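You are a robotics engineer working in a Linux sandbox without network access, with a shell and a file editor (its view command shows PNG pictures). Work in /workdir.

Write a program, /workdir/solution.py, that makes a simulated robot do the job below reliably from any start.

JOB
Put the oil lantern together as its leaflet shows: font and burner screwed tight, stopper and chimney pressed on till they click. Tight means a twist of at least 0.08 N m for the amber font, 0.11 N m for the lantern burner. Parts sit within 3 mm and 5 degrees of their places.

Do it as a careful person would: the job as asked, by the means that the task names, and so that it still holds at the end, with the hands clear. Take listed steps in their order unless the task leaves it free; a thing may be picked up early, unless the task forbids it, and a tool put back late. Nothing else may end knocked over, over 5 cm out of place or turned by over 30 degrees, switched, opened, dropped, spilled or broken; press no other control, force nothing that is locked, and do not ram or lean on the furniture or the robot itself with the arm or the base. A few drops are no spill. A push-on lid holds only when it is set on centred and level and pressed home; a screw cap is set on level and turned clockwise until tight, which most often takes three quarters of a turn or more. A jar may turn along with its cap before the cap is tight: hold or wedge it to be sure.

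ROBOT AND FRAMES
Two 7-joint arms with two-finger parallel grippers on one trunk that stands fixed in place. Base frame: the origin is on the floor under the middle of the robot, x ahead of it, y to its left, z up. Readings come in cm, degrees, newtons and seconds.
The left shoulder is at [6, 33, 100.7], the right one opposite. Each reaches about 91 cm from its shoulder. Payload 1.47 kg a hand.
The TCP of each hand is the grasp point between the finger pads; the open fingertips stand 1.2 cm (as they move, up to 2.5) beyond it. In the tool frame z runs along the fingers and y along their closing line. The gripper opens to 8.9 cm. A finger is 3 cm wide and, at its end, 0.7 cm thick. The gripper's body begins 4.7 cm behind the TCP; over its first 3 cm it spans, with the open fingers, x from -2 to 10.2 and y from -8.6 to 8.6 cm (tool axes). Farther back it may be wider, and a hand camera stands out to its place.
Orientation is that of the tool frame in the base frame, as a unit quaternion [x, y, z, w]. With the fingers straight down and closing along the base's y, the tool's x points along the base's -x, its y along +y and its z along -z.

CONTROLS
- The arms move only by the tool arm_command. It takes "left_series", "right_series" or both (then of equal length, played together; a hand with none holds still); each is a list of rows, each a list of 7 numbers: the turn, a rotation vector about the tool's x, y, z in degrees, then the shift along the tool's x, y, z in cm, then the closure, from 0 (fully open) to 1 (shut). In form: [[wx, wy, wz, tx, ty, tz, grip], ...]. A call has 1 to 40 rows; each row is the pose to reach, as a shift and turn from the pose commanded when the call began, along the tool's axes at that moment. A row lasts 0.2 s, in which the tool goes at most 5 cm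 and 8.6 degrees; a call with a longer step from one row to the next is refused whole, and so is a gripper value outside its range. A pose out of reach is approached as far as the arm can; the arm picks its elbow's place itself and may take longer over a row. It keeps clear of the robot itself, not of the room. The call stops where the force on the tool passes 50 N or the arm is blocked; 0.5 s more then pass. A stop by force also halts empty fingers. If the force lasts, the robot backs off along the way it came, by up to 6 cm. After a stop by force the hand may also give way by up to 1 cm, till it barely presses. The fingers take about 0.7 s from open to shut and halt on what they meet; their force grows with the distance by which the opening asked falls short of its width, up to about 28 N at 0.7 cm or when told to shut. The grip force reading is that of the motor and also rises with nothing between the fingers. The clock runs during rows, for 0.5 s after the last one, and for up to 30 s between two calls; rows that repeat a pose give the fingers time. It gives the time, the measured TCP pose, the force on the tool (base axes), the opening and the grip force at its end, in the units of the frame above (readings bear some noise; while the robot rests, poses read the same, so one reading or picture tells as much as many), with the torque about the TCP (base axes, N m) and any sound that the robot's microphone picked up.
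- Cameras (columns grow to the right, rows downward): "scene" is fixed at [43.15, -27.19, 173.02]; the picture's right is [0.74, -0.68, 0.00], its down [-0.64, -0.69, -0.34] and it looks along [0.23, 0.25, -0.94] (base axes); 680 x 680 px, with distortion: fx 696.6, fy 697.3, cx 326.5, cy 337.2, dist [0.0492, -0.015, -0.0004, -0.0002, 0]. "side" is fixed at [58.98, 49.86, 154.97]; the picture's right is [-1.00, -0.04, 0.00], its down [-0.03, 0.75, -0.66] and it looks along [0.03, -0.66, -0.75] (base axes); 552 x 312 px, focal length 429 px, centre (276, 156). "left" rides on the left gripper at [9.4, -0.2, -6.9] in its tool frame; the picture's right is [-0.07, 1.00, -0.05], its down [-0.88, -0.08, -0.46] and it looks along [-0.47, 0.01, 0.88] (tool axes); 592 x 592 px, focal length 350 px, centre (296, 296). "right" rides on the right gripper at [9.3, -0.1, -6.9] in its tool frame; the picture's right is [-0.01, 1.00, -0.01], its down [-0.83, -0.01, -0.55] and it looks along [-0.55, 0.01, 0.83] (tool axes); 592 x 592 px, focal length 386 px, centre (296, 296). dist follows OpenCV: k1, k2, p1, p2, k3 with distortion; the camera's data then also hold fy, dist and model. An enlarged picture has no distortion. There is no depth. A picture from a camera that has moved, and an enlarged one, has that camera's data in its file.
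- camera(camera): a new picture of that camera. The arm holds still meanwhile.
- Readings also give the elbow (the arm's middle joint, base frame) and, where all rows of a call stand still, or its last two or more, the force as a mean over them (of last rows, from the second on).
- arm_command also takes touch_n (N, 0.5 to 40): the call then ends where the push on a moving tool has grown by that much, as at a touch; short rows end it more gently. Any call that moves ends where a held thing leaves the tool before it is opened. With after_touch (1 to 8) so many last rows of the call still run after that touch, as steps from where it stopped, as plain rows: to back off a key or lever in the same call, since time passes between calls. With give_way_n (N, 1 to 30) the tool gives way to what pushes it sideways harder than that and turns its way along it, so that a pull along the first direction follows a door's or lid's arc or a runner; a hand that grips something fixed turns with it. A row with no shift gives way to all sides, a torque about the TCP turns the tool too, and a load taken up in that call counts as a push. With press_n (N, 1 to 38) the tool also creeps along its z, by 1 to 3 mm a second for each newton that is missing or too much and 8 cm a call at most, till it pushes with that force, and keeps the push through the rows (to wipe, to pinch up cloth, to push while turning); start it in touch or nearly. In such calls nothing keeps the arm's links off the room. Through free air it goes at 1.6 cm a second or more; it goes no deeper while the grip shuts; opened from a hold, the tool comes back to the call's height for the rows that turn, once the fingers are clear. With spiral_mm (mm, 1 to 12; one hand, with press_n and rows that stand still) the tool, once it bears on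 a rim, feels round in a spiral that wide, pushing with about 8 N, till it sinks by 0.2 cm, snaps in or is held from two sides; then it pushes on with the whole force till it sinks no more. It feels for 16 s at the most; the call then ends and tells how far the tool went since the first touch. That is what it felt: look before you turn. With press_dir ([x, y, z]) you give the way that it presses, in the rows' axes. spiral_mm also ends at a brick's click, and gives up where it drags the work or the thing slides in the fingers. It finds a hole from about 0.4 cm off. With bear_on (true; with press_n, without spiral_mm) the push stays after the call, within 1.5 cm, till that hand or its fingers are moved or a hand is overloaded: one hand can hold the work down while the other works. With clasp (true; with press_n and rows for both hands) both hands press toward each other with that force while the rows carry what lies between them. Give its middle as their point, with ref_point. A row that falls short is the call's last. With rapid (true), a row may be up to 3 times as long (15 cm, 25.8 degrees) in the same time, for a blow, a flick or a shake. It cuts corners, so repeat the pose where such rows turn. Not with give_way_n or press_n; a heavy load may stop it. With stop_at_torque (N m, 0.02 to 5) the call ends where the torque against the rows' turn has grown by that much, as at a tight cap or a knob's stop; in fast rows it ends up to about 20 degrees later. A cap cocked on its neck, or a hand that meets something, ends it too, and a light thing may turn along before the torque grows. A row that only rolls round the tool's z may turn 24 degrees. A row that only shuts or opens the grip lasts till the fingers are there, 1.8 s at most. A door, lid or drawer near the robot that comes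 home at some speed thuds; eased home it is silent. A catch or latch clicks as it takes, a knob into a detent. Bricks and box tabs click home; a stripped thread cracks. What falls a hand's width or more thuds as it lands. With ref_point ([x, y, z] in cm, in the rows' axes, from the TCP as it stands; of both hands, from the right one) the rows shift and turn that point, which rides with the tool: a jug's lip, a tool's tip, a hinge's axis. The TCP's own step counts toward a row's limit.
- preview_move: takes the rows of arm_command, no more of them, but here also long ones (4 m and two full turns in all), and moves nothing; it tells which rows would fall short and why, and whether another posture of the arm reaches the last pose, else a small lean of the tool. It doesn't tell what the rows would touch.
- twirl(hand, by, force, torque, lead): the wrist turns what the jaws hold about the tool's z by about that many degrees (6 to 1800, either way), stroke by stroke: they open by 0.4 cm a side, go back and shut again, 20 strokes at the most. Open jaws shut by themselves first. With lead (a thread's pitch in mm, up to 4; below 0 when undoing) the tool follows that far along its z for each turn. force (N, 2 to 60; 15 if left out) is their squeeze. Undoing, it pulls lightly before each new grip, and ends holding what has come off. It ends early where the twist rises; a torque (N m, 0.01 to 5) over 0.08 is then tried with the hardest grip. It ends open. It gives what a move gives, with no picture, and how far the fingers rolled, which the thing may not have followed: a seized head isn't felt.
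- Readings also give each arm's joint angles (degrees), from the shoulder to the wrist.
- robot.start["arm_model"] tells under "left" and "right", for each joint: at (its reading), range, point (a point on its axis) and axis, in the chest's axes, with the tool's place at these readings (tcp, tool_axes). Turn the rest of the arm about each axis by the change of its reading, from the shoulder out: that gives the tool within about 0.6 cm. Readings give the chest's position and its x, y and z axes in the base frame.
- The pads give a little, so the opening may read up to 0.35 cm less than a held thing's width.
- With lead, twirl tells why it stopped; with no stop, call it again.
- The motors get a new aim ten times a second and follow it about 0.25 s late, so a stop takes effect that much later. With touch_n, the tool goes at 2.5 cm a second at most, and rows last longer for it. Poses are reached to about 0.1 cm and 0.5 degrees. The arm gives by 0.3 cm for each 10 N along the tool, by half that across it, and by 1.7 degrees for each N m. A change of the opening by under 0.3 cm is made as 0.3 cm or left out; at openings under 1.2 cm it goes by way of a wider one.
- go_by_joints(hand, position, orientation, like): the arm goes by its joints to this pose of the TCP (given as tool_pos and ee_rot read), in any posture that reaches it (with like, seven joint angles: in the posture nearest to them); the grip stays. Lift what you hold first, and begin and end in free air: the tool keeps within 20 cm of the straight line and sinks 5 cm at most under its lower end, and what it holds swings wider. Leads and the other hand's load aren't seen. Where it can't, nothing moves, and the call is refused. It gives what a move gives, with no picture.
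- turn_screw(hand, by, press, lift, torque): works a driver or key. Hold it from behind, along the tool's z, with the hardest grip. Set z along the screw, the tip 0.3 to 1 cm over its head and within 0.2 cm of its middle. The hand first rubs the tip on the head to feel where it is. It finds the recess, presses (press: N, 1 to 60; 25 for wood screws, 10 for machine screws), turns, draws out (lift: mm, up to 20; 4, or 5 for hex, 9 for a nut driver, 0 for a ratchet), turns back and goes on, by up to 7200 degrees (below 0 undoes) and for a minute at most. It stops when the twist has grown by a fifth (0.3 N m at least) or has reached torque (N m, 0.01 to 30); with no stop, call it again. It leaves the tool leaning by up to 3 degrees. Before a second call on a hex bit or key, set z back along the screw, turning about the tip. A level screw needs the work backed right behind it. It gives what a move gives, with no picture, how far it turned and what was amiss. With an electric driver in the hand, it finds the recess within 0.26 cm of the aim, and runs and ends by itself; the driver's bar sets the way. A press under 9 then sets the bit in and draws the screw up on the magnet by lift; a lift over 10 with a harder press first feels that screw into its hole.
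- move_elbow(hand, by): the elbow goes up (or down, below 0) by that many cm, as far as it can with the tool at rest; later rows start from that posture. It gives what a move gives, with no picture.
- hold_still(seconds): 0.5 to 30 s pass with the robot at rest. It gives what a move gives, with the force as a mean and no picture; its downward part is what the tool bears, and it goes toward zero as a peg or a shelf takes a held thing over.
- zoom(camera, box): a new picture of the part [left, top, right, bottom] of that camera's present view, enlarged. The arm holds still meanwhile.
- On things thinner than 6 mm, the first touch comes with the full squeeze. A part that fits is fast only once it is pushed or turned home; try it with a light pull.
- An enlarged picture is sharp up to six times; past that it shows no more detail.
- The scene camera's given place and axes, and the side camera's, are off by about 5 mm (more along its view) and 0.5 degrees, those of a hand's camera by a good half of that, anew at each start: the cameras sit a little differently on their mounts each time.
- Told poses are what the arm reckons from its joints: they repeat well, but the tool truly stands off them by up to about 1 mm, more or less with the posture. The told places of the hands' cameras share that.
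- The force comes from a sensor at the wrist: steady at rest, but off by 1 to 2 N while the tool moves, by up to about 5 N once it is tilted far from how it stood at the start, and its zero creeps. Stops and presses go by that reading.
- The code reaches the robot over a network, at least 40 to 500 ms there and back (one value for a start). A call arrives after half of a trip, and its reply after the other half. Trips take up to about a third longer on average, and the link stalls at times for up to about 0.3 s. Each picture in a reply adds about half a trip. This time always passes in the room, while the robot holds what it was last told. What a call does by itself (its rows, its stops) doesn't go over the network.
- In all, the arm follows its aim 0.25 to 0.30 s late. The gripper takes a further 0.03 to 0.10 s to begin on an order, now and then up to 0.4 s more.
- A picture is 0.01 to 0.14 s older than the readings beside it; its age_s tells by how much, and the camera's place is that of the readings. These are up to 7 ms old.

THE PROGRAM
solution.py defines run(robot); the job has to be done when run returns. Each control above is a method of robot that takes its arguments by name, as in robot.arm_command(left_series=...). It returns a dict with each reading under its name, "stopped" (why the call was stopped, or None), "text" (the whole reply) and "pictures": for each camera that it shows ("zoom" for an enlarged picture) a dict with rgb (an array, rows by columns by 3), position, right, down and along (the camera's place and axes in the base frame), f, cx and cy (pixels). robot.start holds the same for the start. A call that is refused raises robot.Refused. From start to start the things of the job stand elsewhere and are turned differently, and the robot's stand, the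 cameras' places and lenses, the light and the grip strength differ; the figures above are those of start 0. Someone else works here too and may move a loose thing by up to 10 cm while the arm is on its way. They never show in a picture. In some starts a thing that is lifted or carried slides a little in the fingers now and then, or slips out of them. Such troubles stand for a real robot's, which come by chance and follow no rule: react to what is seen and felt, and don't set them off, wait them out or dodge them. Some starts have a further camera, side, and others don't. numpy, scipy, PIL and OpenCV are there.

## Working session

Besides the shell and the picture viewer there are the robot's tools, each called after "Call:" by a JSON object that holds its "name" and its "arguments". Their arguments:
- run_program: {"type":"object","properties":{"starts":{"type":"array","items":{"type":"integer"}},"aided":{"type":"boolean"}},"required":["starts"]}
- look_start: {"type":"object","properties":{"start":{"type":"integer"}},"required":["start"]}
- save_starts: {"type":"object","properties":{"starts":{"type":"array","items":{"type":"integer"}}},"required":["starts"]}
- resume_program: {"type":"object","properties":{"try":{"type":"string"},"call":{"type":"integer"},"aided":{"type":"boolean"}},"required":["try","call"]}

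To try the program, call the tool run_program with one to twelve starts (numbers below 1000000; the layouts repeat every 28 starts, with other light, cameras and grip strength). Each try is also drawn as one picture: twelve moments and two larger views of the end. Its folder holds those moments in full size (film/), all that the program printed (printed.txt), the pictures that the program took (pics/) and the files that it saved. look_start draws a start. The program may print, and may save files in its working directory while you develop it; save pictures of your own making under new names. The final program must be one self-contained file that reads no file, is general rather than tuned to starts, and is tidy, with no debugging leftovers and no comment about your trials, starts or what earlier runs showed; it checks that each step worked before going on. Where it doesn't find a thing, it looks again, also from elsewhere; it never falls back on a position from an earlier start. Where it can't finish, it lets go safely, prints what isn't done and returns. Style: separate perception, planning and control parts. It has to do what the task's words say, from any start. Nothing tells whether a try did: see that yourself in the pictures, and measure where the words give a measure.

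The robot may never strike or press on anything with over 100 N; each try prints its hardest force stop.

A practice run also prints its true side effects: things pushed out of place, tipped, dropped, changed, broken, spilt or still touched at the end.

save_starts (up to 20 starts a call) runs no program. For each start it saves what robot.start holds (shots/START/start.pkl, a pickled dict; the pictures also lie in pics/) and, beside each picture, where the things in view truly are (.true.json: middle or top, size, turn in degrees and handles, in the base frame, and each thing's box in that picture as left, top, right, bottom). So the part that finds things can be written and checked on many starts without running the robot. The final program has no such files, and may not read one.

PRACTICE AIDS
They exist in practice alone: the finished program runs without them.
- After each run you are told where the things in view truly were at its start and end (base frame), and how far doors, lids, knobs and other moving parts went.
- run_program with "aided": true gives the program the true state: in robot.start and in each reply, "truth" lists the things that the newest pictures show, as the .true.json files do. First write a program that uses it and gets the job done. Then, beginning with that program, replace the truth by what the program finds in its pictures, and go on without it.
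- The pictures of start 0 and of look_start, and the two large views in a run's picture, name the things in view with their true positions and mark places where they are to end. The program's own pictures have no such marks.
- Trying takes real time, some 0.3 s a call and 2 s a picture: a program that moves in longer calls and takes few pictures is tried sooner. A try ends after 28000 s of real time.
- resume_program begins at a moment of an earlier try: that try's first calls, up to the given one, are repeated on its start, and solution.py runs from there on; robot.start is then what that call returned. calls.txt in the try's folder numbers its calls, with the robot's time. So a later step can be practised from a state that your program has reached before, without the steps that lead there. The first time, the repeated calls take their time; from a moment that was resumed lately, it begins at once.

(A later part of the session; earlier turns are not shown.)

```bash
cd /workdir && cat src/a_head.py src/b_models.py
```

```text
"""Assembles the oil lantern in the order of its leaflet.

Lengths are in cm, angles in degrees, forces in N. The file has five parts: models of
the kit and the hand, perception, planning, control, and the job itself.
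"""
import itertools
from dataclasses import dataclass, field

import cv2
import numpy as np
from scipy import ndimage
from scipy.optimize import least_squares
from scipy.spatial import ConvexHull
from scipy.spatial.transform import Rotation

UP = np.array([0.0, 0.0, 1.0])


class Trouble(Exception):
    """A step could not be done."""


class Lost(Trouble):
    """A part is not where it should be."""


class Slipped(Lost):
    """A part is no longer in the hand."""


def unit(v):
    return v / np.linalg.norm(v, axis=-1, keepdims=True)


def heading(azimuth):
    a = np.radians(azimuth)
    return np.stack([np.cos(a), np.sin(a), np.zeros_like(a)], -1)


def azimuth_of(v):
    return float(np.degrees(np.arctan2(v[1], v[0])))


def wrap(angle, period=360.0):
    return (angle + period / 2) % period - period / 2


def rotation(vector):
    return Rotation.from_rotvec(vector, degrees=True).as_matrix()


def turn_of(R):
    return Rotation.from_matrix(R).as_rotvec(degrees=True)


def swing(a, b):
    """The smallest rotation that takes the unit vector a to b."""
    axis = np.cross(a, b)
    size = np.linalg.norm(axis)
    if size < 1e-9:
        return np.eye(3) if a @ b > 0 else np.diag([1.0, -1.0, -1.0])
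    return rotation(axis / size * np.degrees(np.arctan2(size, a @ b)))


def angle_between(a, b):
    return float(np.degrees(np.arccos(np.clip(a @ b, -1, 1))))


def flat(v):
    return np.linalg.norm(np.asarray(v)[..., :2], axis=-1)


@dataclass
class Pose:
    """A frame: its origin and, as columns, its axes."""
    p: np.ndarray
    R: np.ndarray = field(default_factory=lambda: np.eye(3))

    def __matmul__(self, other):
        return Pose(self.p + self.R @ other.p, self.R @ other.R)

    def inverse(self):
        return Pose(-self.R.T @ self.p, self.R.T)

    def out(self, points):
        return np.asarray(points, float) @ self.R.T + self.p

    def into(self, points):
        return (np.asarray(points, float) - self.p) @ self.R

    def shifted(self, by):
        return Pose(self.p + by, self.R)

    def turned(self, R, about):
        return Pose(about + R @ (self.p - about), R @ self.R)

    @property
    def axis(self):
        return self.R[:, 2]

    @property
    def lean(self):
        return angle_between(self.axis, UP)


def facing(pose, azimuth):
    """The pose turned about its own axis till its x axis points to that azimuth."""
    return Pose(pose.p, swing(UP, pose.axis) @ rotation(azimuth * UP))


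# ----------------------------------------------------------------------------------------
# Models of the kit and the hand
# ----------------------------------------------------------------------------------------

class Shape:
    """A turned part, standing on its origin. All pairs are (radius, height).

    section is the outline of its solid, rims are its sharp circular edges, and walls are
    the stretches of its side whose silhouette shows clearly.
    """
    CELL = 0.02
    MARGIN = 1.5

    def __init__(self, scale, section, rims=(), walls=(), opaque=True):
        self.section = np.array(section, float) * scale
        self.rims = np.array(rims, float) * scale
        self.walls = [np.array(wall, float) * scale for wall in walls]
        self.opaque = opaque
        self.radius, self.height = self.section.max(0)
        cells = np.array([self.height + 2 * self.MARGIN, self.radius + self.MARGIN]) / self.CELL
        solid = np.zeros(cells.astype(int), np.uint8)
        cv2.fillPoly(solid, [np.round((self.section + [0, self.MARGIN]) / self.CELL).astype(np.int32)], 1)
        self._core = cv2.distanceTransform(solid, cv2.DIST_L2, 5) > 2
        covered = np.maximum.accumulate(solid[::-1])[::-1]
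        self._crown = np.maximum.accumulate(covered.sum(0)[::-1])[::-1] * self.CELL - self.MARGIN
        self._clearance = cv2.distanceTransform(1 - covered, cv2.DIST_L2, 5) * self.CELL

    def _cells(self, points):
        rows, columns = self._core.shape
        r = np.minimum(np.hypot(points[..., 0], points[..., 1]) / self.CELL + 0.5, columns - 1)
        z = np.clip((points[..., 2] + self.MARGIN) / self.CELL + 0.5, 0, rows - 1)
        return z.astype(int), r.astype(int)

    def contains(self, points):
        return self._core[self._cells(points)]

    def clearance(self, points):
        """Distance of points from the part and the space under it, capped near MARGIN."""
        return self._clearance[self._cells(points)]

    def crown(self, radii):
        """The part's greatest height at these radii or beyond."""
        return np.interp(radii / self.CELL, range(len(self._crown)), self._crown)

    def skin(self):
        return np.vstack([r * heading(np.arange(0.0, 360, 15)) + z * UP for r, z in self.section])

    def edges(self, eye):
        """Points and tangents on the rims, and on the silhouette as seen from eye."""
        points, tangents = [], []
        for r, z in self.rims:
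            angles = np.linspace(0, 360, int(50 + 25 * r), endpoint=False)
            points.append(r * heading(angles) + z * UP)
            tangents.append(heading(angles + 90))
        for wall in self.walls:
            for (r0, z0), (r1, z1) in zip(wall, wall[1:]):
                grazing = (r0 + (eye[2] - z0) * (r1 - r0) / (z1 - z0)) / max(flat(eye), 1e-6)
                if abs(grazing) > 0.9:
                    continue
                for side in (-1, 1):
                    out = heading(azimuth_of(eye) + side * np.degrees(np.arccos(grazing)))
                    low, high = r0 * out + z0 * UP, r1 * out + z1 * UP
                    shares = np.linspace(0.1, 0.9, int(6 + 5 * (z1 - z0)))[:, None]
                    points.append(low + shares * (high - low))
                    tangents.append(np.tile(unit(high - low), (len(shares), 1)))
        return np.vstack(points), np.vstack(tangents)


KIT = {
    "foot": dict(
        section=[(0, 0), (4.91, 0), (4.91, 0.39), (4.72, 0.76), (2.2, 1.7), (1.15, 2.5), (1.15, 2.95), (1.74, 3.35),
                 (1.74, 3.83), (0.49, 3.83), (0.49, 4.4), (0.39, 4.59), (0, 4.59)],
        rims=[(4.91, 0.39), (4.72, 0.76), (1.74, 3.83), (0.39, 4.59)]),
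    "font": dict(
        section=[(0, 0), (1.9, 0), (1.9, 0.9), (3.6, 1.9), (4.35, 3.5), (3.8, 4.6), (2.4, 5.1), (1.64, 5.32),
                 (1.64, 6.73), (1.21, 6.73), (1.21, 7.07), (1.07, 7.07), (1.0, 6.98), (1.0, 5.97), (0, 5.97)],
        rims=[(1.64, 6.73), (1.07, 7.07), (1.0, 6.98), (1.64, 5.32)], walls=[[(1.64, 5.32), (1.64, 6.73)]]),
    "filler": dict(
        section=[(0.423, 0), (0.7, 0), (0.7, 1.0), (0.517, 1.0), (0.423, 0.9)],
        rims=[(0.7, 1.0), (0.517, 1.0), (0.423, 0.9)]),
    "stopper": dict(
        section=[(0, 0), (0.42, 0), (0.42, 0.54), (0.69, 0.54), (0.69, 1.45), (0.58, 1.555), (0, 1.555)],
        rims=[(0.69, 0.54), (0.69, 1.45), (0.58, 1.555)], walls=[[(0.7, 0.54), (0.7, 1.45)]]),
    "ring": dict(
        section=[(4.7, 2.6), (5.56, 2.6), (5.56, 3.73), (5.465, 3.73), (5.37, 3.62), (5.37, 2.85), (4.7, 2.85)],
        rims=[(5.565, 3.73), (5.465, 3.73), (5.37, 3.62), (5.37, 2.85), (4.7, 2.85), (5.56, 2.6), (1.92, 0.355),
              (1.28, 0.355)]),
    "hub": dict(section=[(1.28, 0), (1.92, 0), (1.92, 0.355), (1.28, 0.355)]),
    "burner": dict(
        section=[(0, 0), (0.95, 0), (0.95, 0.75), (1.38, 0.75), (1.42, 1.2), (1.95, 2.1), (2.355, 2.48),
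                 (2.355, 3.75), (2.205, 3.75), (2.06, 3.6), (2.06, 2.78), (0.56, 2.78), (0.56, 5.29), (0.43, 5.29),
                 (0.35, 5.21), (0.35, 4.0), (0, 4.0)],
        rims=[(2.355, 3.75), (2.205, 3.75), (2.06, 3.6), (0.56, 5.29), (0.43, 5.29), (0.35, 5.21), (2.355, 2.48),
              (2.06, 2.78)]),
    "knob": dict(section=[(0, 1.0), (2.3, 1.0), (2.3, 2.2), (0, 2.2)], opaque=False),
    "wick": dict(
        section=[(0.646, 0), (0.917, 0), (0.917, 2.3), (0.646, 2.3)],
        rims=[(0.917, 0), (0.917, 2.3), (0.646, 2.3)], walls=[[(0.917, 0), (0.917, 2.3)]]),
    "spreader": dict(
        section=[(0, 0), (0.31, 0), (0.31, 1.12), (0.625, 1.12), (0.625, 2.25), (0.82, 2.35), (0.82, 2.48), (0, 2.48)],
        rims=[(0.82, 2.48), (0.625, 1.12)], walls=[[(0.625, 1.12), (0.625, 2.25)]]),
    "chimney": dict(
        section=[(1.8, 0), (2.0, 0), (2.0, 1.35), (2.45, 2.7), (2.7, 3.9), (2.5, 5.0), (2.05, 6.5), (1.68, 8.2),
                 (1.585, 12.97), (1.377, 12.97), (1.48, 8.2), (2.5, 3.9), (1.8, 1.35)],
        rims=[(1.585, 12.97), (1.377, 12.97)], opaque=False),
    "shade": dict(
        section=[(4.9, 0), (5.2, 0), (5.2, 1.1), (5.9, 2.4), (5.2, 4.2), (4.2, 5.5), (2.9, 6.5), (2.65, 7.0),
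                 (2.65, 8.39), (2.366, 8.39), (2.366, 6.8), (4.9, 4.1), (5.5, 2.4), (4.9, 1.1)],
        rims=[(2.65, 8.39), (2.366, 8.39)]),
}
FILLER_ON_FONT = np.array([3.047, 0.0, 4.74])


@dataclass(frozen=True)
class Part:
    """How a part is held and where it goes."""
    width: float            # between the pads
    tips: tuple             # heights on it down to which the fingers may go, the best first
    room: float = 0.8       # by how much each finger opens beyond that
    across: tuple = (0.0,)  # where across the pads it may lie
    aside: float = 0.0      # how far from its axis it is held
    rest: float = 0.0       # how far over the table the holder keeps it
    host: str = ""          # what it goes on
    seat: float = 0.0       # its height on the host when it is home
    entry: float = 0.0      # how far above that it first meets the host
    short: float = 0.0      # how far above that it stops when merely set on
    torque: float = 0.0     # the twist in N m to screw it to
    clicks: bool = False


PARTS = {
    "foot": Part(3.48, (2.7,)),
    "font": Part(3.28, (5.5, 5.95), host="foot", seat=3.83, entry=0.76, short=0.47, torque=0.16),
    "stopper": Part(1.38, (0.78,), 0.55, (-0.6, 0.6), rest=0.555, host="filler", seat=0.46, entry=0.54, short=0.2,
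                    clicks=True),
    "ring": Part(1.08, (2.2,), 0.65, aside=5.01, host="font", seat=6.73, entry=0.34),
    "burner": Part(4.71, (2.75,), 0.55, rest=0.42, host="font", seat=6.33, entry=0.75, short=0.33, torque=0.2),
    "wick": Part(1.83, (1.25, 1.6), 0.45, (0.0, -0.7, 0.7), rest=1.09, host="burner", seat=2.78, entry=2.51),
    "spreader": Part(1.64, (1.4, 1.9), 0.45, (0.0, -0.7, 0.7), rest=0.41, host="burner", seat=4.17, entry=1.12),
    "chimney": Part(3.2, (10.6,), host="burner", seat=2.78, entry=0.97, short=0.1, clicks=True),
    "shade": Part(5.3, (7.0,), host="ring", seat=2.85, entry=0.88),
}

FULL_OPENING = 8.87


def fingertip(width):
    """How far the fingertips stand beyond the TCP at an opening."""
    return np.sqrt(5.5 ** 2 - (width / 2 - 0.889) ** 2) - 3.004


def finger_boxes(width):
    """Opposite corners of boxes round the pads, their backs and the knuckles, in the tool frame."""
    y, z = width / 2, fingertip(width)
    one = [((-1.5, y, z - 4.0), (1.5, y + 0.72, z)),
           ((-0.85, y, z - 4.0), (0.85, y + 1.4, z - 0.6)),
           ((-1.5, y - 0.1, z - 5.2), (1.5, y + 2.3, z - 3.8)),
           ((-1.5, y - 0.1, -9.5), (1.5, y + 4.4, z - 5.2))]
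    return [np.sort(np.array(box) * [1, side, 1], axis=0) for box in one for side in (-1, 1)]


def fingers_hide(eye, points, width):
    hidden = np.zeros(len(points), bool)
    for low, high in finger_boxes(width):
        a, b = (low - 0.03 - eye) / (points - eye + 1e-9), (high + 0.03 - eye) / (points - eye + 1e-9)
        enter, leave = np.minimum(a, b).max(1), np.maximum(a, b).min(1)
        hidden |= (enter < leave) & (enter < 1)
    return hidden


def hand_cloud(width):
    """Points on the outside of the fingers, the gripper's body and the camera, in the tool frame."""
    bulk = [((-2.5, -4.5, -9.0), (2.5, 4.5, -4.7)), ((-5.0, -5.5, -24.0), (5.0, 5.5, -7.0)),
            ((2.5, -1.8, -11.0), (8.0, 1.8, -5.5)), ((6.0, -3.2, -12.0), (13.0, 3.2, -4.2))]
    clouds = []
    for boxes, spacing in ((finger_boxes(width), 0.75), (np.array(bulk), 1.5)):
        for low, high in boxes:
            ticks = [np.linspace(a, b, int(np.ceil((b - a) / spacing)) + 1) for a, b in zip(low, high)]
            points = np.stack(np.meshgrid(*ticks), -1).reshape(-1, 3)
            clouds.append(points[((points == low) | (points == high)).any(1)])
    return np.vstack(clouds)


def joint_axes(chest, model, angles):
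    """A point on the axis of each joint, and its direction."""
    link, axes = chest, []
    for angle, at, point, axis in zip(angles, model["at"], np.array(model["point"]), np.array(model["axis"])):
        axes.append((link.out(point), link.R @ axis))
        link = link @ Pose(np.zeros(3)).turned(rotation((angle - at) * axis), point)
    return np.array(axes)


def misreading(axes, offsets):
    """What takes the hand from its told pose to its true one, if the joints read wrong by small offsets."""
    turns = axes[:, 1] * offsets[:, None]
    return Pose(np.cross(axes[:, 0], np.radians(turns)).sum(0), rotation(turns.sum(0)))


class Bench:
    """What is known of the table: its height, the kit's scale and the pose of each part.

    The font's x axis points to its filler, the ring's to the middle of a gap between spokes.
    """

    def __init__(self, scale, level):
        self.scale, self.level = scale, level
        self.shapes = {name: Shape(scale, **sizes) for name, sizes in KIT.items()}
        self.poses = {}
        self.lantern = ["foot"]
        self.holder = None
        self.border = None

    def pose(self, name):
        if name == "filler":
            return self.poses["font"] @ Pose(FILLER_ON_FONT * self.scale)
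        return self.poses[name]

    def off_holder(self, places):
        """How far places lie from the holder."""
        return flat(np.maximum(abs(self.holder.into(places)) - np.array([9.1, 2.7, 0]) * self.scale, 0))

    def ground(self, name, place):
        """The height of a part if it stands at place."""
        if name in self.lantern and name in self.poses:
            return self.poses[name].p[2]
        held = self.holder is None or self.off_holder(place) < 0.3
        return self.level + PARTS[name].rest * self.scale * held

    def skyline(self, points, margin):
        """The height that each point needs to clear all things by margin."""
        heights = np.full(len(points), self.level + min(margin, 1.0))
        if self.holder is not None:
            heights[self.off_holder(points) < margin] = self.level + 1.1 * self.scale + margin
        for shape, pose in self.bodies():
            radii = flat(points - pose.p) - margin
            near = radii < shape.radius
            heights[near] = np.maximum(heights[near], pose.p[2] + shape.crown(radii[near]) + margin)
        return heights

    def topmost(self, *names):
        return [name for name in self.lantern if name in names][-1]

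    def seat(self, name):
        return self.pose(PARTS[name].host).p + PARTS[name].seat * self.scale * UP

    def bodies(self, without=()):
        """Pairs of shape and pose. The burner's knob may stand out to either side of the holder."""
        names = [name for name in self.poses if name not in without]
        bodies = [(self.shapes[name], self.poses[name]) for name in names]
        if "font" in names:
            bodies.append((self.shapes["filler"], self.pose("filler")))
        if "ring" in names:
            bodies.append((self.shapes["hub"], self.poses["ring"]))
        if "burner" in names and "burner" not in self.lantern and self.holder is not None:
            bodies += [(self.shapes["knob"], self.poses["burner"].shifted(side * self.holder.R[:, 1]))
                       for side in (-1, 1)]
        return bodies

    def skin(self, name):
        """Points on the outside of a part, in its own frame."""
        return np.vstack([self.shapes[piece].skin() for piece in ([name, "hub"] if name == "ring" else [name])])

    def note(self, name, pose):
        """Takes a new measure of a part; the rest of the lantern goes along with a part of it."""
        if name == "filler" or (name in self.lantern and name in self.poses):
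            shift = (pose.p - self.pose(name).p) * [1, 1, 0]
            self.poses.update({part: self.poses[part].shifted(shift) for part in self.lantern})
            pose = facing(Pose(self.pose(name).p), azimuth_of(pose.R[:, 0]))
        if name != "filler":
            self.poses[name] = pose

    def note_layout(self):
        """Notes the holder, and the area between the parts, which is sure to be table top."""
        first, last = self.poses["stopper"].p, self.poses["spreader"].p
        self.holder = Pose((first + last) / 2, rotation(azimuth_of(last - first) * UP))
        self.border = ConvexHull(np.vstack([pose.out(shape.skin()) for shape, pose in self.bodies()])[:, :2]).equations
```

```bash
cd /workdir && cat src/c_edges.py src/d_search.py src/e_eyes.py
```

```text
# ----------------------------------------------------------------------------------------
# Perception
# ----------------------------------------------------------------------------------------

FEWEST_EDGES = 25
SURE_SHARE = 0.5


@dataclass
class Camera:
    """A pinhole camera. hand holds the pose and the opening of the gripper that it rides on."""
    pose: Pose
    f: float
    centre: np.ndarray
    size: np.ndarray
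    hand: tuple = None

    def project(self, points):
        q = self.pose.into(points)
        return self.centre + self.f * q[..., :2] / np.maximum(q[..., 2:], 0.1)

    def shows(self, points, margin=4):
        uv = self.project(points)
        return np.all((uv >= margin) & (uv <= self.size - 1 - margin), axis=-1)

    def pixels_per_cm(self, point):
        return self.f / max(self.pose.into(point)[2], 1.0)

    def outline(self, points, tangents):
        """Pixels and unit normals of points on edges."""
        uv = self.project(points)
        along = unit(self.project(points + 0.01 * tangents) - uv + 1e-12)
        return uv, np.stack([-along[..., 1], along[..., 0]], -1)

    def sees(self, points, bodies):
        """Which points show past the bodies (pairs of shape and pose) and the camera's own hand."""
        seen = self.shows(points)
        depth = np.arange(0.26, 5.5, 0.04) ** 2
        rays = points[:, None] + depth[None, :, None] * unit(self.pose.p - points)[:, None]
        spread = np.linalg.norm(points - points.mean(0), axis=1).max()
        for shape, pose in bodies:
            if shape.opaque and flat(pose.into(rays.mean(0))).min() < shape.radius + spread:
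                seen &= ~shape.contains(pose.into(rays)).any(1)
        if self.hand is not None:
            tool, width = self.hand
            seen &= ~fingers_hide(tool.into(self.pose.p), tool.into(points), width)
        return seen

    def visible_edges(self, shape, pose, others=()):
        points, tangents = shape.edges(pose.into(self.pose.p))
        seen = self.sees(pose.out(points), [(shape, pose), *others])
        return points[seen], tangents[seen]


class View(Camera):
    """A picture with the camera that took it; error is the arm's misreading, correction that of the mount."""

    def __init__(self, picture, correction, hand=None, error=Pose(np.zeros(3))):
        axes = np.column_stack([picture["right"], picture["down"], picture["along"]])
        self.told = Pose(np.array(picture["position"], float), Rotation.from_matrix(axes).as_matrix())
        self.rgb = np.asarray(picture["rgb"])
        super().__init__(error @ self.told @ correction, picture["f"], np.array([picture["cx"], picture["cy"]]) - 0.5,
                         np.array(self.rgb.shape[1::-1]), hand)
        if picture.get("dist") is not None:
            ideal = np.array([[self.f, 0, self.centre[0]], [0, self.f, self.centre[1]], [0, 0, 1]])
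            lens = ideal + np.diag([0, picture.get("fy", self.f) - self.f, 0])
            self.rgb = cv2.undistort(self.rgb, lens, np.array(picture["dist"], float), None, ideal)
        self.tones = np.sqrt(self.rgb.astype(np.float32) * 255 + 500)
        self.smooth = cv2.GaussianBlur(self.tones, (0, 0), 1.0)


def sample(image, uv, border=cv2.BORDER_REPLICATE):
    uv = uv.astype(np.float32)
    return cv2.remap(image, uv[..., 0], uv[..., 1], cv2.INTER_LINEAR, borderMode=border)


def edge_field(image, half):
    """Edge direction at each pixel as (cos, sin) of twice its angle; faint edges count less."""
    gx = cv2.Scharr(image, cv2.CV_32F, 1, 0) / 32
    gy = cv2.Scharr(image, cv2.CV_32F, 0, 1) / 32
    xx, yy, xy = (gx * gx).sum(2), (gy * gy).sum(2), (gx * gy).sum(2)
    return np.dstack([xx - yy, 2 * xy]) / (xx + yy + half ** 2)[..., None]


def nearest_edges(view, uv, normals, reach):
    """Offset in pixels and weight of the likeliest edge along each normal."""
    steps = np.arange(-np.ceil(reach) - 2, np.ceil(reach) + 2.5)
    sideways = np.stack([normals[:, 1], -normals[:, 0]], -1)[:, None]
    line = uv[:, None] + steps[None, :, None] * normals[:, None]
    lanes = [sample(view.smooth, line + k * sideways) for k in (-2, 0, 2)]
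    profile = sum(lanes) / 3
    across = np.linalg.norm(profile[:, 2:] - profile[:, :-2], axis=2) / 2
    along = np.linalg.norm(lanes[2] - lanes[0], axis=2)[:, 2:-2] / 4
    before, here, after = across[:, :-2], across[:, 1:-1], across[:, 2:]
    peak = (here >= before) & (here > after) & (along < 0.5 * here)
    offsets = steps[2:-2] + np.clip(0.5 * (after - before) / (2 * here - before - after + 1e-6), -0.5, 0.5)
    merit = peak * here / (here + 6.0) * np.exp(-1.5 * (offsets / reach) ** 2)
    rows, best = np.arange(len(uv)), merit.argmax(1)
    strength = here[rows, best] * (merit[rows, best] > 0)
    return offsets[rows, best], strength ** 2 / (strength ** 2 + 2.0 ** 2)


def fit_edges(view, model, sigma):
    """Finds the parameters that lay a model's edges on those of the picture.

    model maps the parameters to points and tangents; they start at zero, with the prior
    spread sigma. Returns them and the share of the model that lies on edges.
    """
    x = np.zeros(len(sigma))
    for reach in (0.12, 0.1, 0.07, 0.05, 0.04, 0.03, 0.03):
        points, tangents = model(x)
        uv, normals = view.outline(points, tangents)
        density = view.pixels_per_cm(points.mean(0))
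        width = max(reach * density, 2.0)
        offset, weight = nearest_edges(view, uv, normals, width)
        share = float(np.mean(weight * (abs(offset) < max(1.0, 0.022 * density))))
        slope = np.stack([((view.project(model(x + d)[0]) - uv) * normals).sum(1) / d.sum()
                          for d in np.diag(sigma * 1e-2)], 1)
        weight = weight / (1 + (2.5 * offset / width) ** 2) / (2.0 + 0.04 * density) ** 2
        x = x + np.linalg.solve(np.diag(sigma ** -2.0) + slope.T @ (slope * weight[:, None]),
                                slope.T @ (weight * offset) - x / sigma ** 2)
    return x, share


def likely_poses(view, shape, guesses, span, others, count=4):
    """The guesses, shifted level by up to span, whose edges agree best with the picture."""
    step = max(0.045, span / 26)
    middle = guesses[len(guesses) // 2].out(shape.rims[:, 1].mean() * UP)
    blur = max(1.0, 0.5 * step * view.pixels_per_cm(middle))
    directions = edge_field(cv2.GaussianBlur(view.tones, (0, 0), blur), 3.0 / blur)
    ticks = np.arange(-round(span / step), round(span / step) + 1) * step
    shifts = np.stack(np.meshgrid(ticks, ticks, 0.0), -1).reshape(-1, 3)
    found = []
    for guess in guesses:
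        points, tangents = view.visible_edges(shape, guess, others)
        if len(points) < FEWEST_EDGES:
            continue
        keep = slice(None, None, max(1, len(points) // 160))
        points, tangents = guess.out(points[keep]), tangents[keep] @ guess.R.T
        _, n = view.outline(points, tangents)
        wanted = np.stack([n[:, 0] ** 2 - n[:, 1] ** 2, 2 * n[:, 0] * n[:, 1]], -1)
        seen = sample(directions, view.project(points[None] + shifts[:, None]), cv2.BORDER_CONSTANT)
        score = (seen * wanted).sum((1, 2)) / (len(points) + FEWEST_EDGES)
        grid = score.reshape(len(ticks), -1)
        peaks = np.flatnonzero(grid >= cv2.dilate(grid, np.ones((5, 5))))
        found += [(score[k], guess.shifted(shifts[k])) for k in peaks[np.argsort(-score[peaks])][:count]]
    found.sort(key=lambda item: -item[0])
    return [pose for score, pose in found[:count] if score > 0.7 * found[0][0]]


def refine_pose(view, shape, start, rise, lean, others):
    """Lays a part's edges on the picture; rise and lean are the spreads allowed in height and tilt."""
    points, tangents = view.visible_edges(shape, start, others)
    if len(points) < FEWEST_EDGES:
        return start, 0.0
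    pivot = start.out(points[:, 2].mean() * UP)

    def placed(x):
        return start.turned(rotation(start.R[:, :2] @ x[3:]), pivot).shifted(x[:3])

    def model(x):
        pose = placed(x)
        return pose.out(points), tangents @ pose.R.T
    x, share = fit_edges(view, model, np.array([0.5, 0.5, rise, lean, lean]))
    return placed(x), share


def fit_pose(view, shape, guesses, span, rise=0.07, lean=0.01, others=()):
    """The pose of a part near one of the guesses, and the share of its edges that the picture confirms."""
    fits = [refine_pose(view, shape, start, rise, lean, others)
            for start in likely_poses(view, shape, guesses, span, others)]
    return max(fits, key=lambda fit: fit[1], default=(guesses[0], 0.0))


# Colours as (red against white, green against red, blue against red).
BRASS, AMBER, OPAL, FELT, SLATE = ((0.42, 0.75, 0.32), (0.41, 0.6, 0.4), (0.85, 1.0, 0.96),
                                   (0.75, 0.98, 0.91), (0.38, 1.05, 1.1))

# How the parts look from afar: circles as (radius, height, 1 if lighter inside, -1 if darker,
# else 0) and bands as (inner radius, outer radius, height, colour).
LOOKS = {
    "ring": ([(5.6, 3.2, 0), (4.7, 2.85, 0), (1.92, 0.3, 0), (1.29, 0.3, 0)], [(4.9, 5.4, 3.2, BRASS)]),
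    "shade": ([(5.9, 2.4, 1), (2.33, 8.4, -1)], [(3.8, 5.3, 4.5, OPAL)]),
    "font": ([(4.35, 3.5, -1)], [(2.4, 3.2, 4.8, AMBER), (3.2, 4.0, 4.3, AMBER), (0, 1.5, 6.8, BRASS)]),
    "foot": ([(4.9, 0.4, 0), (4.9, 0.4, -1), (1.75, 3.85, 0)], [(2.2, 4.5, 1.3, BRASS), (0, 2.0, 3.8, BRASS)]),
    "chimney": ([(1.72, 13.0, -1), (1.24, 13.0, 1)], []),
    "burner": ([(2.37, 3.4, 0)], [(0, 2.1, 3.3, BRASS)]),
    "wick": ([(0.93, 2.3, 1), (0.6, 2.3, -1)], [(0.65, 0.9, 2.3, FELT)]),
    "spreader": ([(0.81, 2.45, 0)], [(0, 0.55, 2.5, BRASS)]),
    "stopper": ([(0.7, 1.2, 0)], [(0, 0.45, 1.5, BRASS)]),
}


class Overview:
    """A picture laid over a rectangle of the table, in which parts are sought."""

    def __init__(self, view, low, high, cell, white):
        self.view, self.cell, self.white = view, cell, white
        x, y = np.meshgrid(np.arange(low[0], high[0], cell), np.arange(low[1], high[1], cell))
        self.grid = np.dstack([x, y, np.zeros_like(x)])

    def _layer(self, image, height):
        return sample(image, self.view.project(self.grid + height * UP))

    def _offsets(self, radius):
        ticks = np.arange(-int(radius / self.cell) - 3, int(radius / self.cell) + 4) * self.cell
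        x, y = np.meshgrid(ticks, ticks)
        return np.hypot(x, y), np.arctan2(y, x)

    def roundness(self, radius, height, lighter):
        """For each place, the share of a circle round it that lies on an edge."""
        layer = cv2.GaussianBlur(self._layer(self.view.tones, height), (0, 0), 0.8)
        r, angle = self._offsets(radius)
        weight = np.exp(-(1.4 * (r - radius) / self.cell) ** 2)

        def agreement(vectors, turns):
            return sum(cv2.filter2D(vectors[..., k], -1, weight * wave(turns * angle) / weight.sum())
                       for k, wave in enumerate((np.cos, np.sin)))
        share = agreement(edge_field(layer, 7.0), 2)
        if lighter:
            slope = np.dstack(np.gradient(layer.mean(2))[::-1])
            share = np.minimum(share, -lighter * agreement(slope / np.hypot(flat(slope), 4.0)[..., None], 1))
        return share

    def off_colour(self, inner, outer, height, colour):
        """For each place, how unlike that colour a band round it is, from 0 to 1."""
        r, _ = self._offsets(outer)
        weight = (r >= inner) & (r <= outer)
        band = cv2.filter2D(self._layer(self.view.rgb, height) / self.white, -1, weight / weight.sum()) + 0.01
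        error = (np.log(band[..., 0] / colour[0]) / 0.5) ** 2
        error += (((band[..., 1:] / band[..., :1] - colour[1:]) / (0.15, 0.3)) ** 2).sum(2)
        return error / (1 + error)

    def candidates(self, name, scale, level, count):
        """The likeliest places of a part that stands at that level, each with its score."""
        circles, bands = LOOKS[name]
        score = np.mean([self.roundness(r * scale, level + z * scale, lighter) for r, z, lighter in circles], axis=0)
        for inner, outer, z, colour in bands:
            score -= self.off_colour(inner * scale, outer * scale, level + z * scale, colour) / len(bands)
        score[~self.view.shows(self.grid + level * UP)] = -9
        span = int(1.5 * circles[0][0] / self.cell) | 1
        peaks = np.argwhere((score >= cv2.dilate(score, np.ones((span, span)))) & (score > -9))
        peaks = sorted(map(tuple, peaks), key=lambda peak: -score[peak])[:count]
        return [(self.grid[peak] + level * UP, float(score[peak])) for peak in peaks]


def find_gap(view, bench, ring):
    """The ring's pose with its x axis midway between two spokes."""
    ring = facing(ring, 0.0)
    spokes = np.linspace(2.3, 3.3, 12)[:, None, None] * heading(np.arange(360.0)) + 0.2 * UP
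    band = sample(view.smooth, view.project(ring.out(spokes * bench.scale))).mean(0)
    contrast = np.linalg.norm(band - ndimage.median_filter(band, (25, 1), mode="wrap"), axis=1)
    contrast = np.sqrt(ndimage.uniform_filter1d(contrast, 7, mode="wrap").clip(0))
    return facing(ring, contrast.reshape(3, 120).sum(0).argmax() + 60.0)


def find_filler(view, bench, font):
    """The font's pose with its x axis to the filler, or None."""
    guesses = [facing(font, a) @ Pose(FILLER_ON_FONT * bench.scale) for a in range(0, 360, 6)]
    filler, share = fit_pose(view, bench.shapes["filler"], guesses, 0.18, 0.15, others=[(bench.shapes["font"], font)])
    return facing(font, azimuth_of(filler.p - font.p)) if share > SURE_SHARE else None


def solve_mount(sightings):
    """How a hand camera truly sits, the joints' offsets, the kit's scale and the ring's place.

    Each sighting holds the joints' axes, the camera's told pose and the pose in its frame of a
    level ring of scale 1. The answer is None if they disagree.
    """
    def errors(x):
        correction = Pose(x[:3], rotation(x[3:6]))
        rings = [misreading(axes, x[6:13]) @ told @ correction @ Pose(seen.p * x[13], seen.R)
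                 for axes, told, seen in sightings]
        return np.concatenate([x[:3] / 0.4, x[3:6] / 0.5, x[6:13] / 0.15,
                               *[(ring.p - x[14:]) / 0.02 for ring in rings], *[ring.axis[:2] / 0.0015 for ring in rings]])
    _, told, seen = sightings[0]
    fit = least_squares(errors, np.r_[np.zeros(13), 1.0, told.out(seen.p)], loss="soft_l1", f_scale=2.0)
    if abs(fit.fun).max() > 6:
        return None
    return Pose(fit.x[:3], rotation(fit.x[3:6])), fit.x[6:13], fit.x[13], fit.x[14:]


class Eye:
    """One camera, with the arm that it rides on, if any."""

    def __init__(self, robot, name, arm=None):
        self.robot, self.name, self.arm = robot, name, arm
        self.correction = Pose(np.zeros(3))
        self.lens = View(robot.start["pictures"][name], self.correction)
        self.mount = arm.tool.inverse() @ self.lens.told if arm else self.lens.told
        self.white = None

    def hand(self):
        return (self.arm.tool, self.arm.width) if self.arm else None

    def view(self, picture):
        return View(picture, self.correction, self.hand(), self.arm.error if self.arm else Pose(np.zeros(3)))

    def camera(self, hand):
        """The camera as it would stand with the hand in that state."""
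        told = hand[0] @ self.mount if hand else self.mount
        return Camera(told @ self.correction, self.lens.f, self.lens.centre, self.lens.size, hand)

    def whole(self):
        view = self.view(self.robot.camera(camera=self.name)["pictures"][self.name])
        if self.white is None:
            pixels = view.rgb.reshape(-1, 3)
            self.white = np.median(pixels[pixels.min(1) >= np.percentile(pixels.min(1), 95)], axis=0)
        return view

    def close_up(self, points, margin):
        """An enlarged picture of the points, with that much room round them."""
        camera = self.camera(self.hand())
        uv = camera.project(points).clip(0, camera.size)
        side = np.ptp(uv, axis=0).max() + 2 * margin * camera.pixels_per_cm(points.mean(0))
        side = int(np.clip(side, camera.size.min() / 6 + 1, camera.size.min()))
        corner = np.clip((uv.min(0) + uv.max(0) - side) / 2, 0, camera.size - side).astype(int)
        reply = self.robot.zoom(camera=self.name, box=[*corner.tolist(), *(corner + side).tolist()])
        return self.view(reply["pictures"]["zoom"])

    def picture_of(self, shape, pose, margin):
        return self.close_up(pose.out(shape.edges(UP)[0]), margin)

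    def spot_ring(self, low, high, levels):
        """Roughly where a ring of scale 1 stands, on a table at one of those levels."""
        overview = Overview(self.whole(), low, high, 0.2, self.white)
        found = [one for level in levels for one in overview.candidates("ring", 1.0, level, 1)]
        return max(found, key=lambda one: one[1])[0]

    def sight_ring(self, shape, place, span, depth):
        """The view and the pose of a ring near place, whose distance is known only to that share."""
        view = self.picture_of(shape, Pose(place), span + 0.3)
        guesses = [Pose(place + k * (place - view.pose.p)) for k in np.arange(-depth, depth + 1e-6, 0.01)]
        ring, share = fit_pose(view, shape, guesses, span, rise=2.0, lean=3.0)
        if share < SURE_SHARE:
            raise Lost("the shade ring is not to be seen")
        return view, refine_pose(view, shape, ring, 2.0, 3.0, ())[0]

    def align(self, bench):
        """Corrects this camera's place by the ring, whose place is known."""
        view, ring = self.sight_ring(bench.shapes["ring"], bench.poses["ring"].p, 3.0, 0.03)
        self.correction = self.correction.shifted((bench.poses["ring"].p - ring.p) @ view.told.R)

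    def confirm(self, bench, name, place, span=0.6):
        """The pose of a part that seems to stand at place, and the share of its edges that show."""
        shape = bench.shapes[name]
        view = self.close_up(place + shape.skin(), span + 0.3)
        pose, share = fit_pose(view, shape, [Pose(place)], span)
        pose.p[2] = place[2]
        if name == "ring":
            pose = find_gap(view, bench, pose)
        if name == "font":
            pose = find_filler(view, bench, pose) or pose
        return pose, share

    def survey(self, bench, names, low, high):
        """Seeks upright parts in a rectangle of the table, notes their poses and returns those not found."""
        wide, near, missing = Overview(self.whole(), low, high, 0.2, self.white), None, list(names)
        for name in sorted(names, key=lambda name: (name == "foot" or name not in bench.lantern, list(LOOKS).index(name))):
            overview = wide
            if bench.shapes[name].radius < 1.5:
                centre = bench.holder or bench.poses.get("burner")
                if centre is None:
                    continue
                near = near or Overview(self.close_up(centre.p[None], 19), centre.p - 19, centre.p + 19, 0.07, self.white)
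                overview = near
            unsure = missing + (bench.lantern if name in bench.lantern else [])
            taken = [(shape, pose) for shape, pose in bench.bodies(without=unsure) if shape is not bench.shapes["knob"]]
            levels = {bench.ground(name, np.zeros(3)), bench.ground(name, (bench.holder or Pose(UP)).p)}
            places = [(place, score) for level in levels for place, score in overview.candidates(name, bench.scale, level, 12)
                      if level == bench.ground(name, place) and all(flat(place - pose.p) > shape.radius for shape, pose in taken)]
            fits = []
            for place, _ in sorted(places, key=lambda one: -one[1])[:6]:
                fits.append(self.confirm(bench, name, place))
                if fits[-1][1] > 0.7:
                    break
            pose, share = max(fits, key=lambda fit: fit[1], default=(None, 0.0))
            if share > SURE_SHARE:
                bench.note(name, pose)
                missing.remove(name)
        return missing

    def locate(self, bench, name, span, held=(), lean=0.01, rise=0.07):
        """The exact pose of a part that stands within span of where it is thought to be."""
        shape, guess = bench.shapes[name], bench.pose(name)
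        view = self.picture_of(shape, guess, span + (2.4 if name == "font" and not held else 0.3))
        others = [body for body in bench.bodies() if body[0] is not shape] + list(held)
        pose, share = fit_pose(view, shape, [guess], span, rise, lean, others)
        if share < SURE_SHARE:
            raise Lost(f"the {name} is not where it was")
        if name == "ring" and name not in bench.lantern:
            return find_gap(view, bench, pose)
        if name == "font" and not held:
            return find_filler(view, bench, pose) or pose
        return pose

    def held(self, bench, name, grip):
        """The pose in the tool frame of a part that was held as in grip, but may have slid."""
        shape, tool = bench.shapes[name], self.arm.tool
        guess, pads = tool @ grip, tool.out(fingertip(self.arm.width) * UP)
        view = self.picture_of(shape, guess, 0.9)
        pose, share = fit_pose(view, shape, [guess], 0.3, lean=3.0)
        free, free_share = refine_pose(view, shape, pose, 1.0, 3.0, ())
        if abs(free.p[2] - guess.p[2]) > 0.15 and free_share > share + 0.03:
            pose, share = free, free_share
        droops, slides = (range(-18, 19, 2), [0.0]) if PARTS[name].aside else ([0], np.arange(-0.4, 1.7, 0.2))
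        for enough, pitches in ((0.72, [0]), (0.6, range(-24, 25, 4))):
            if share < enough:
                guesses = [guess.turned(rotation(tool.R @ [droop, pitch, 0]), pads).shifted(-slide * UP)
                           for droop, pitch, slide in itertools.product(droops, pitches, slides)]
                slid, slid_share = fit_pose(view, shape, guesses, 0.35, rise=1.0, lean=5.0)
                if slid_share > share + 0.03:
                    pose, share = slid, slid_share
        if share < SURE_SHARE:
            raise Lost(f"the {name} can't be made out in the hand")
        return tool.inverse() @ pose
```

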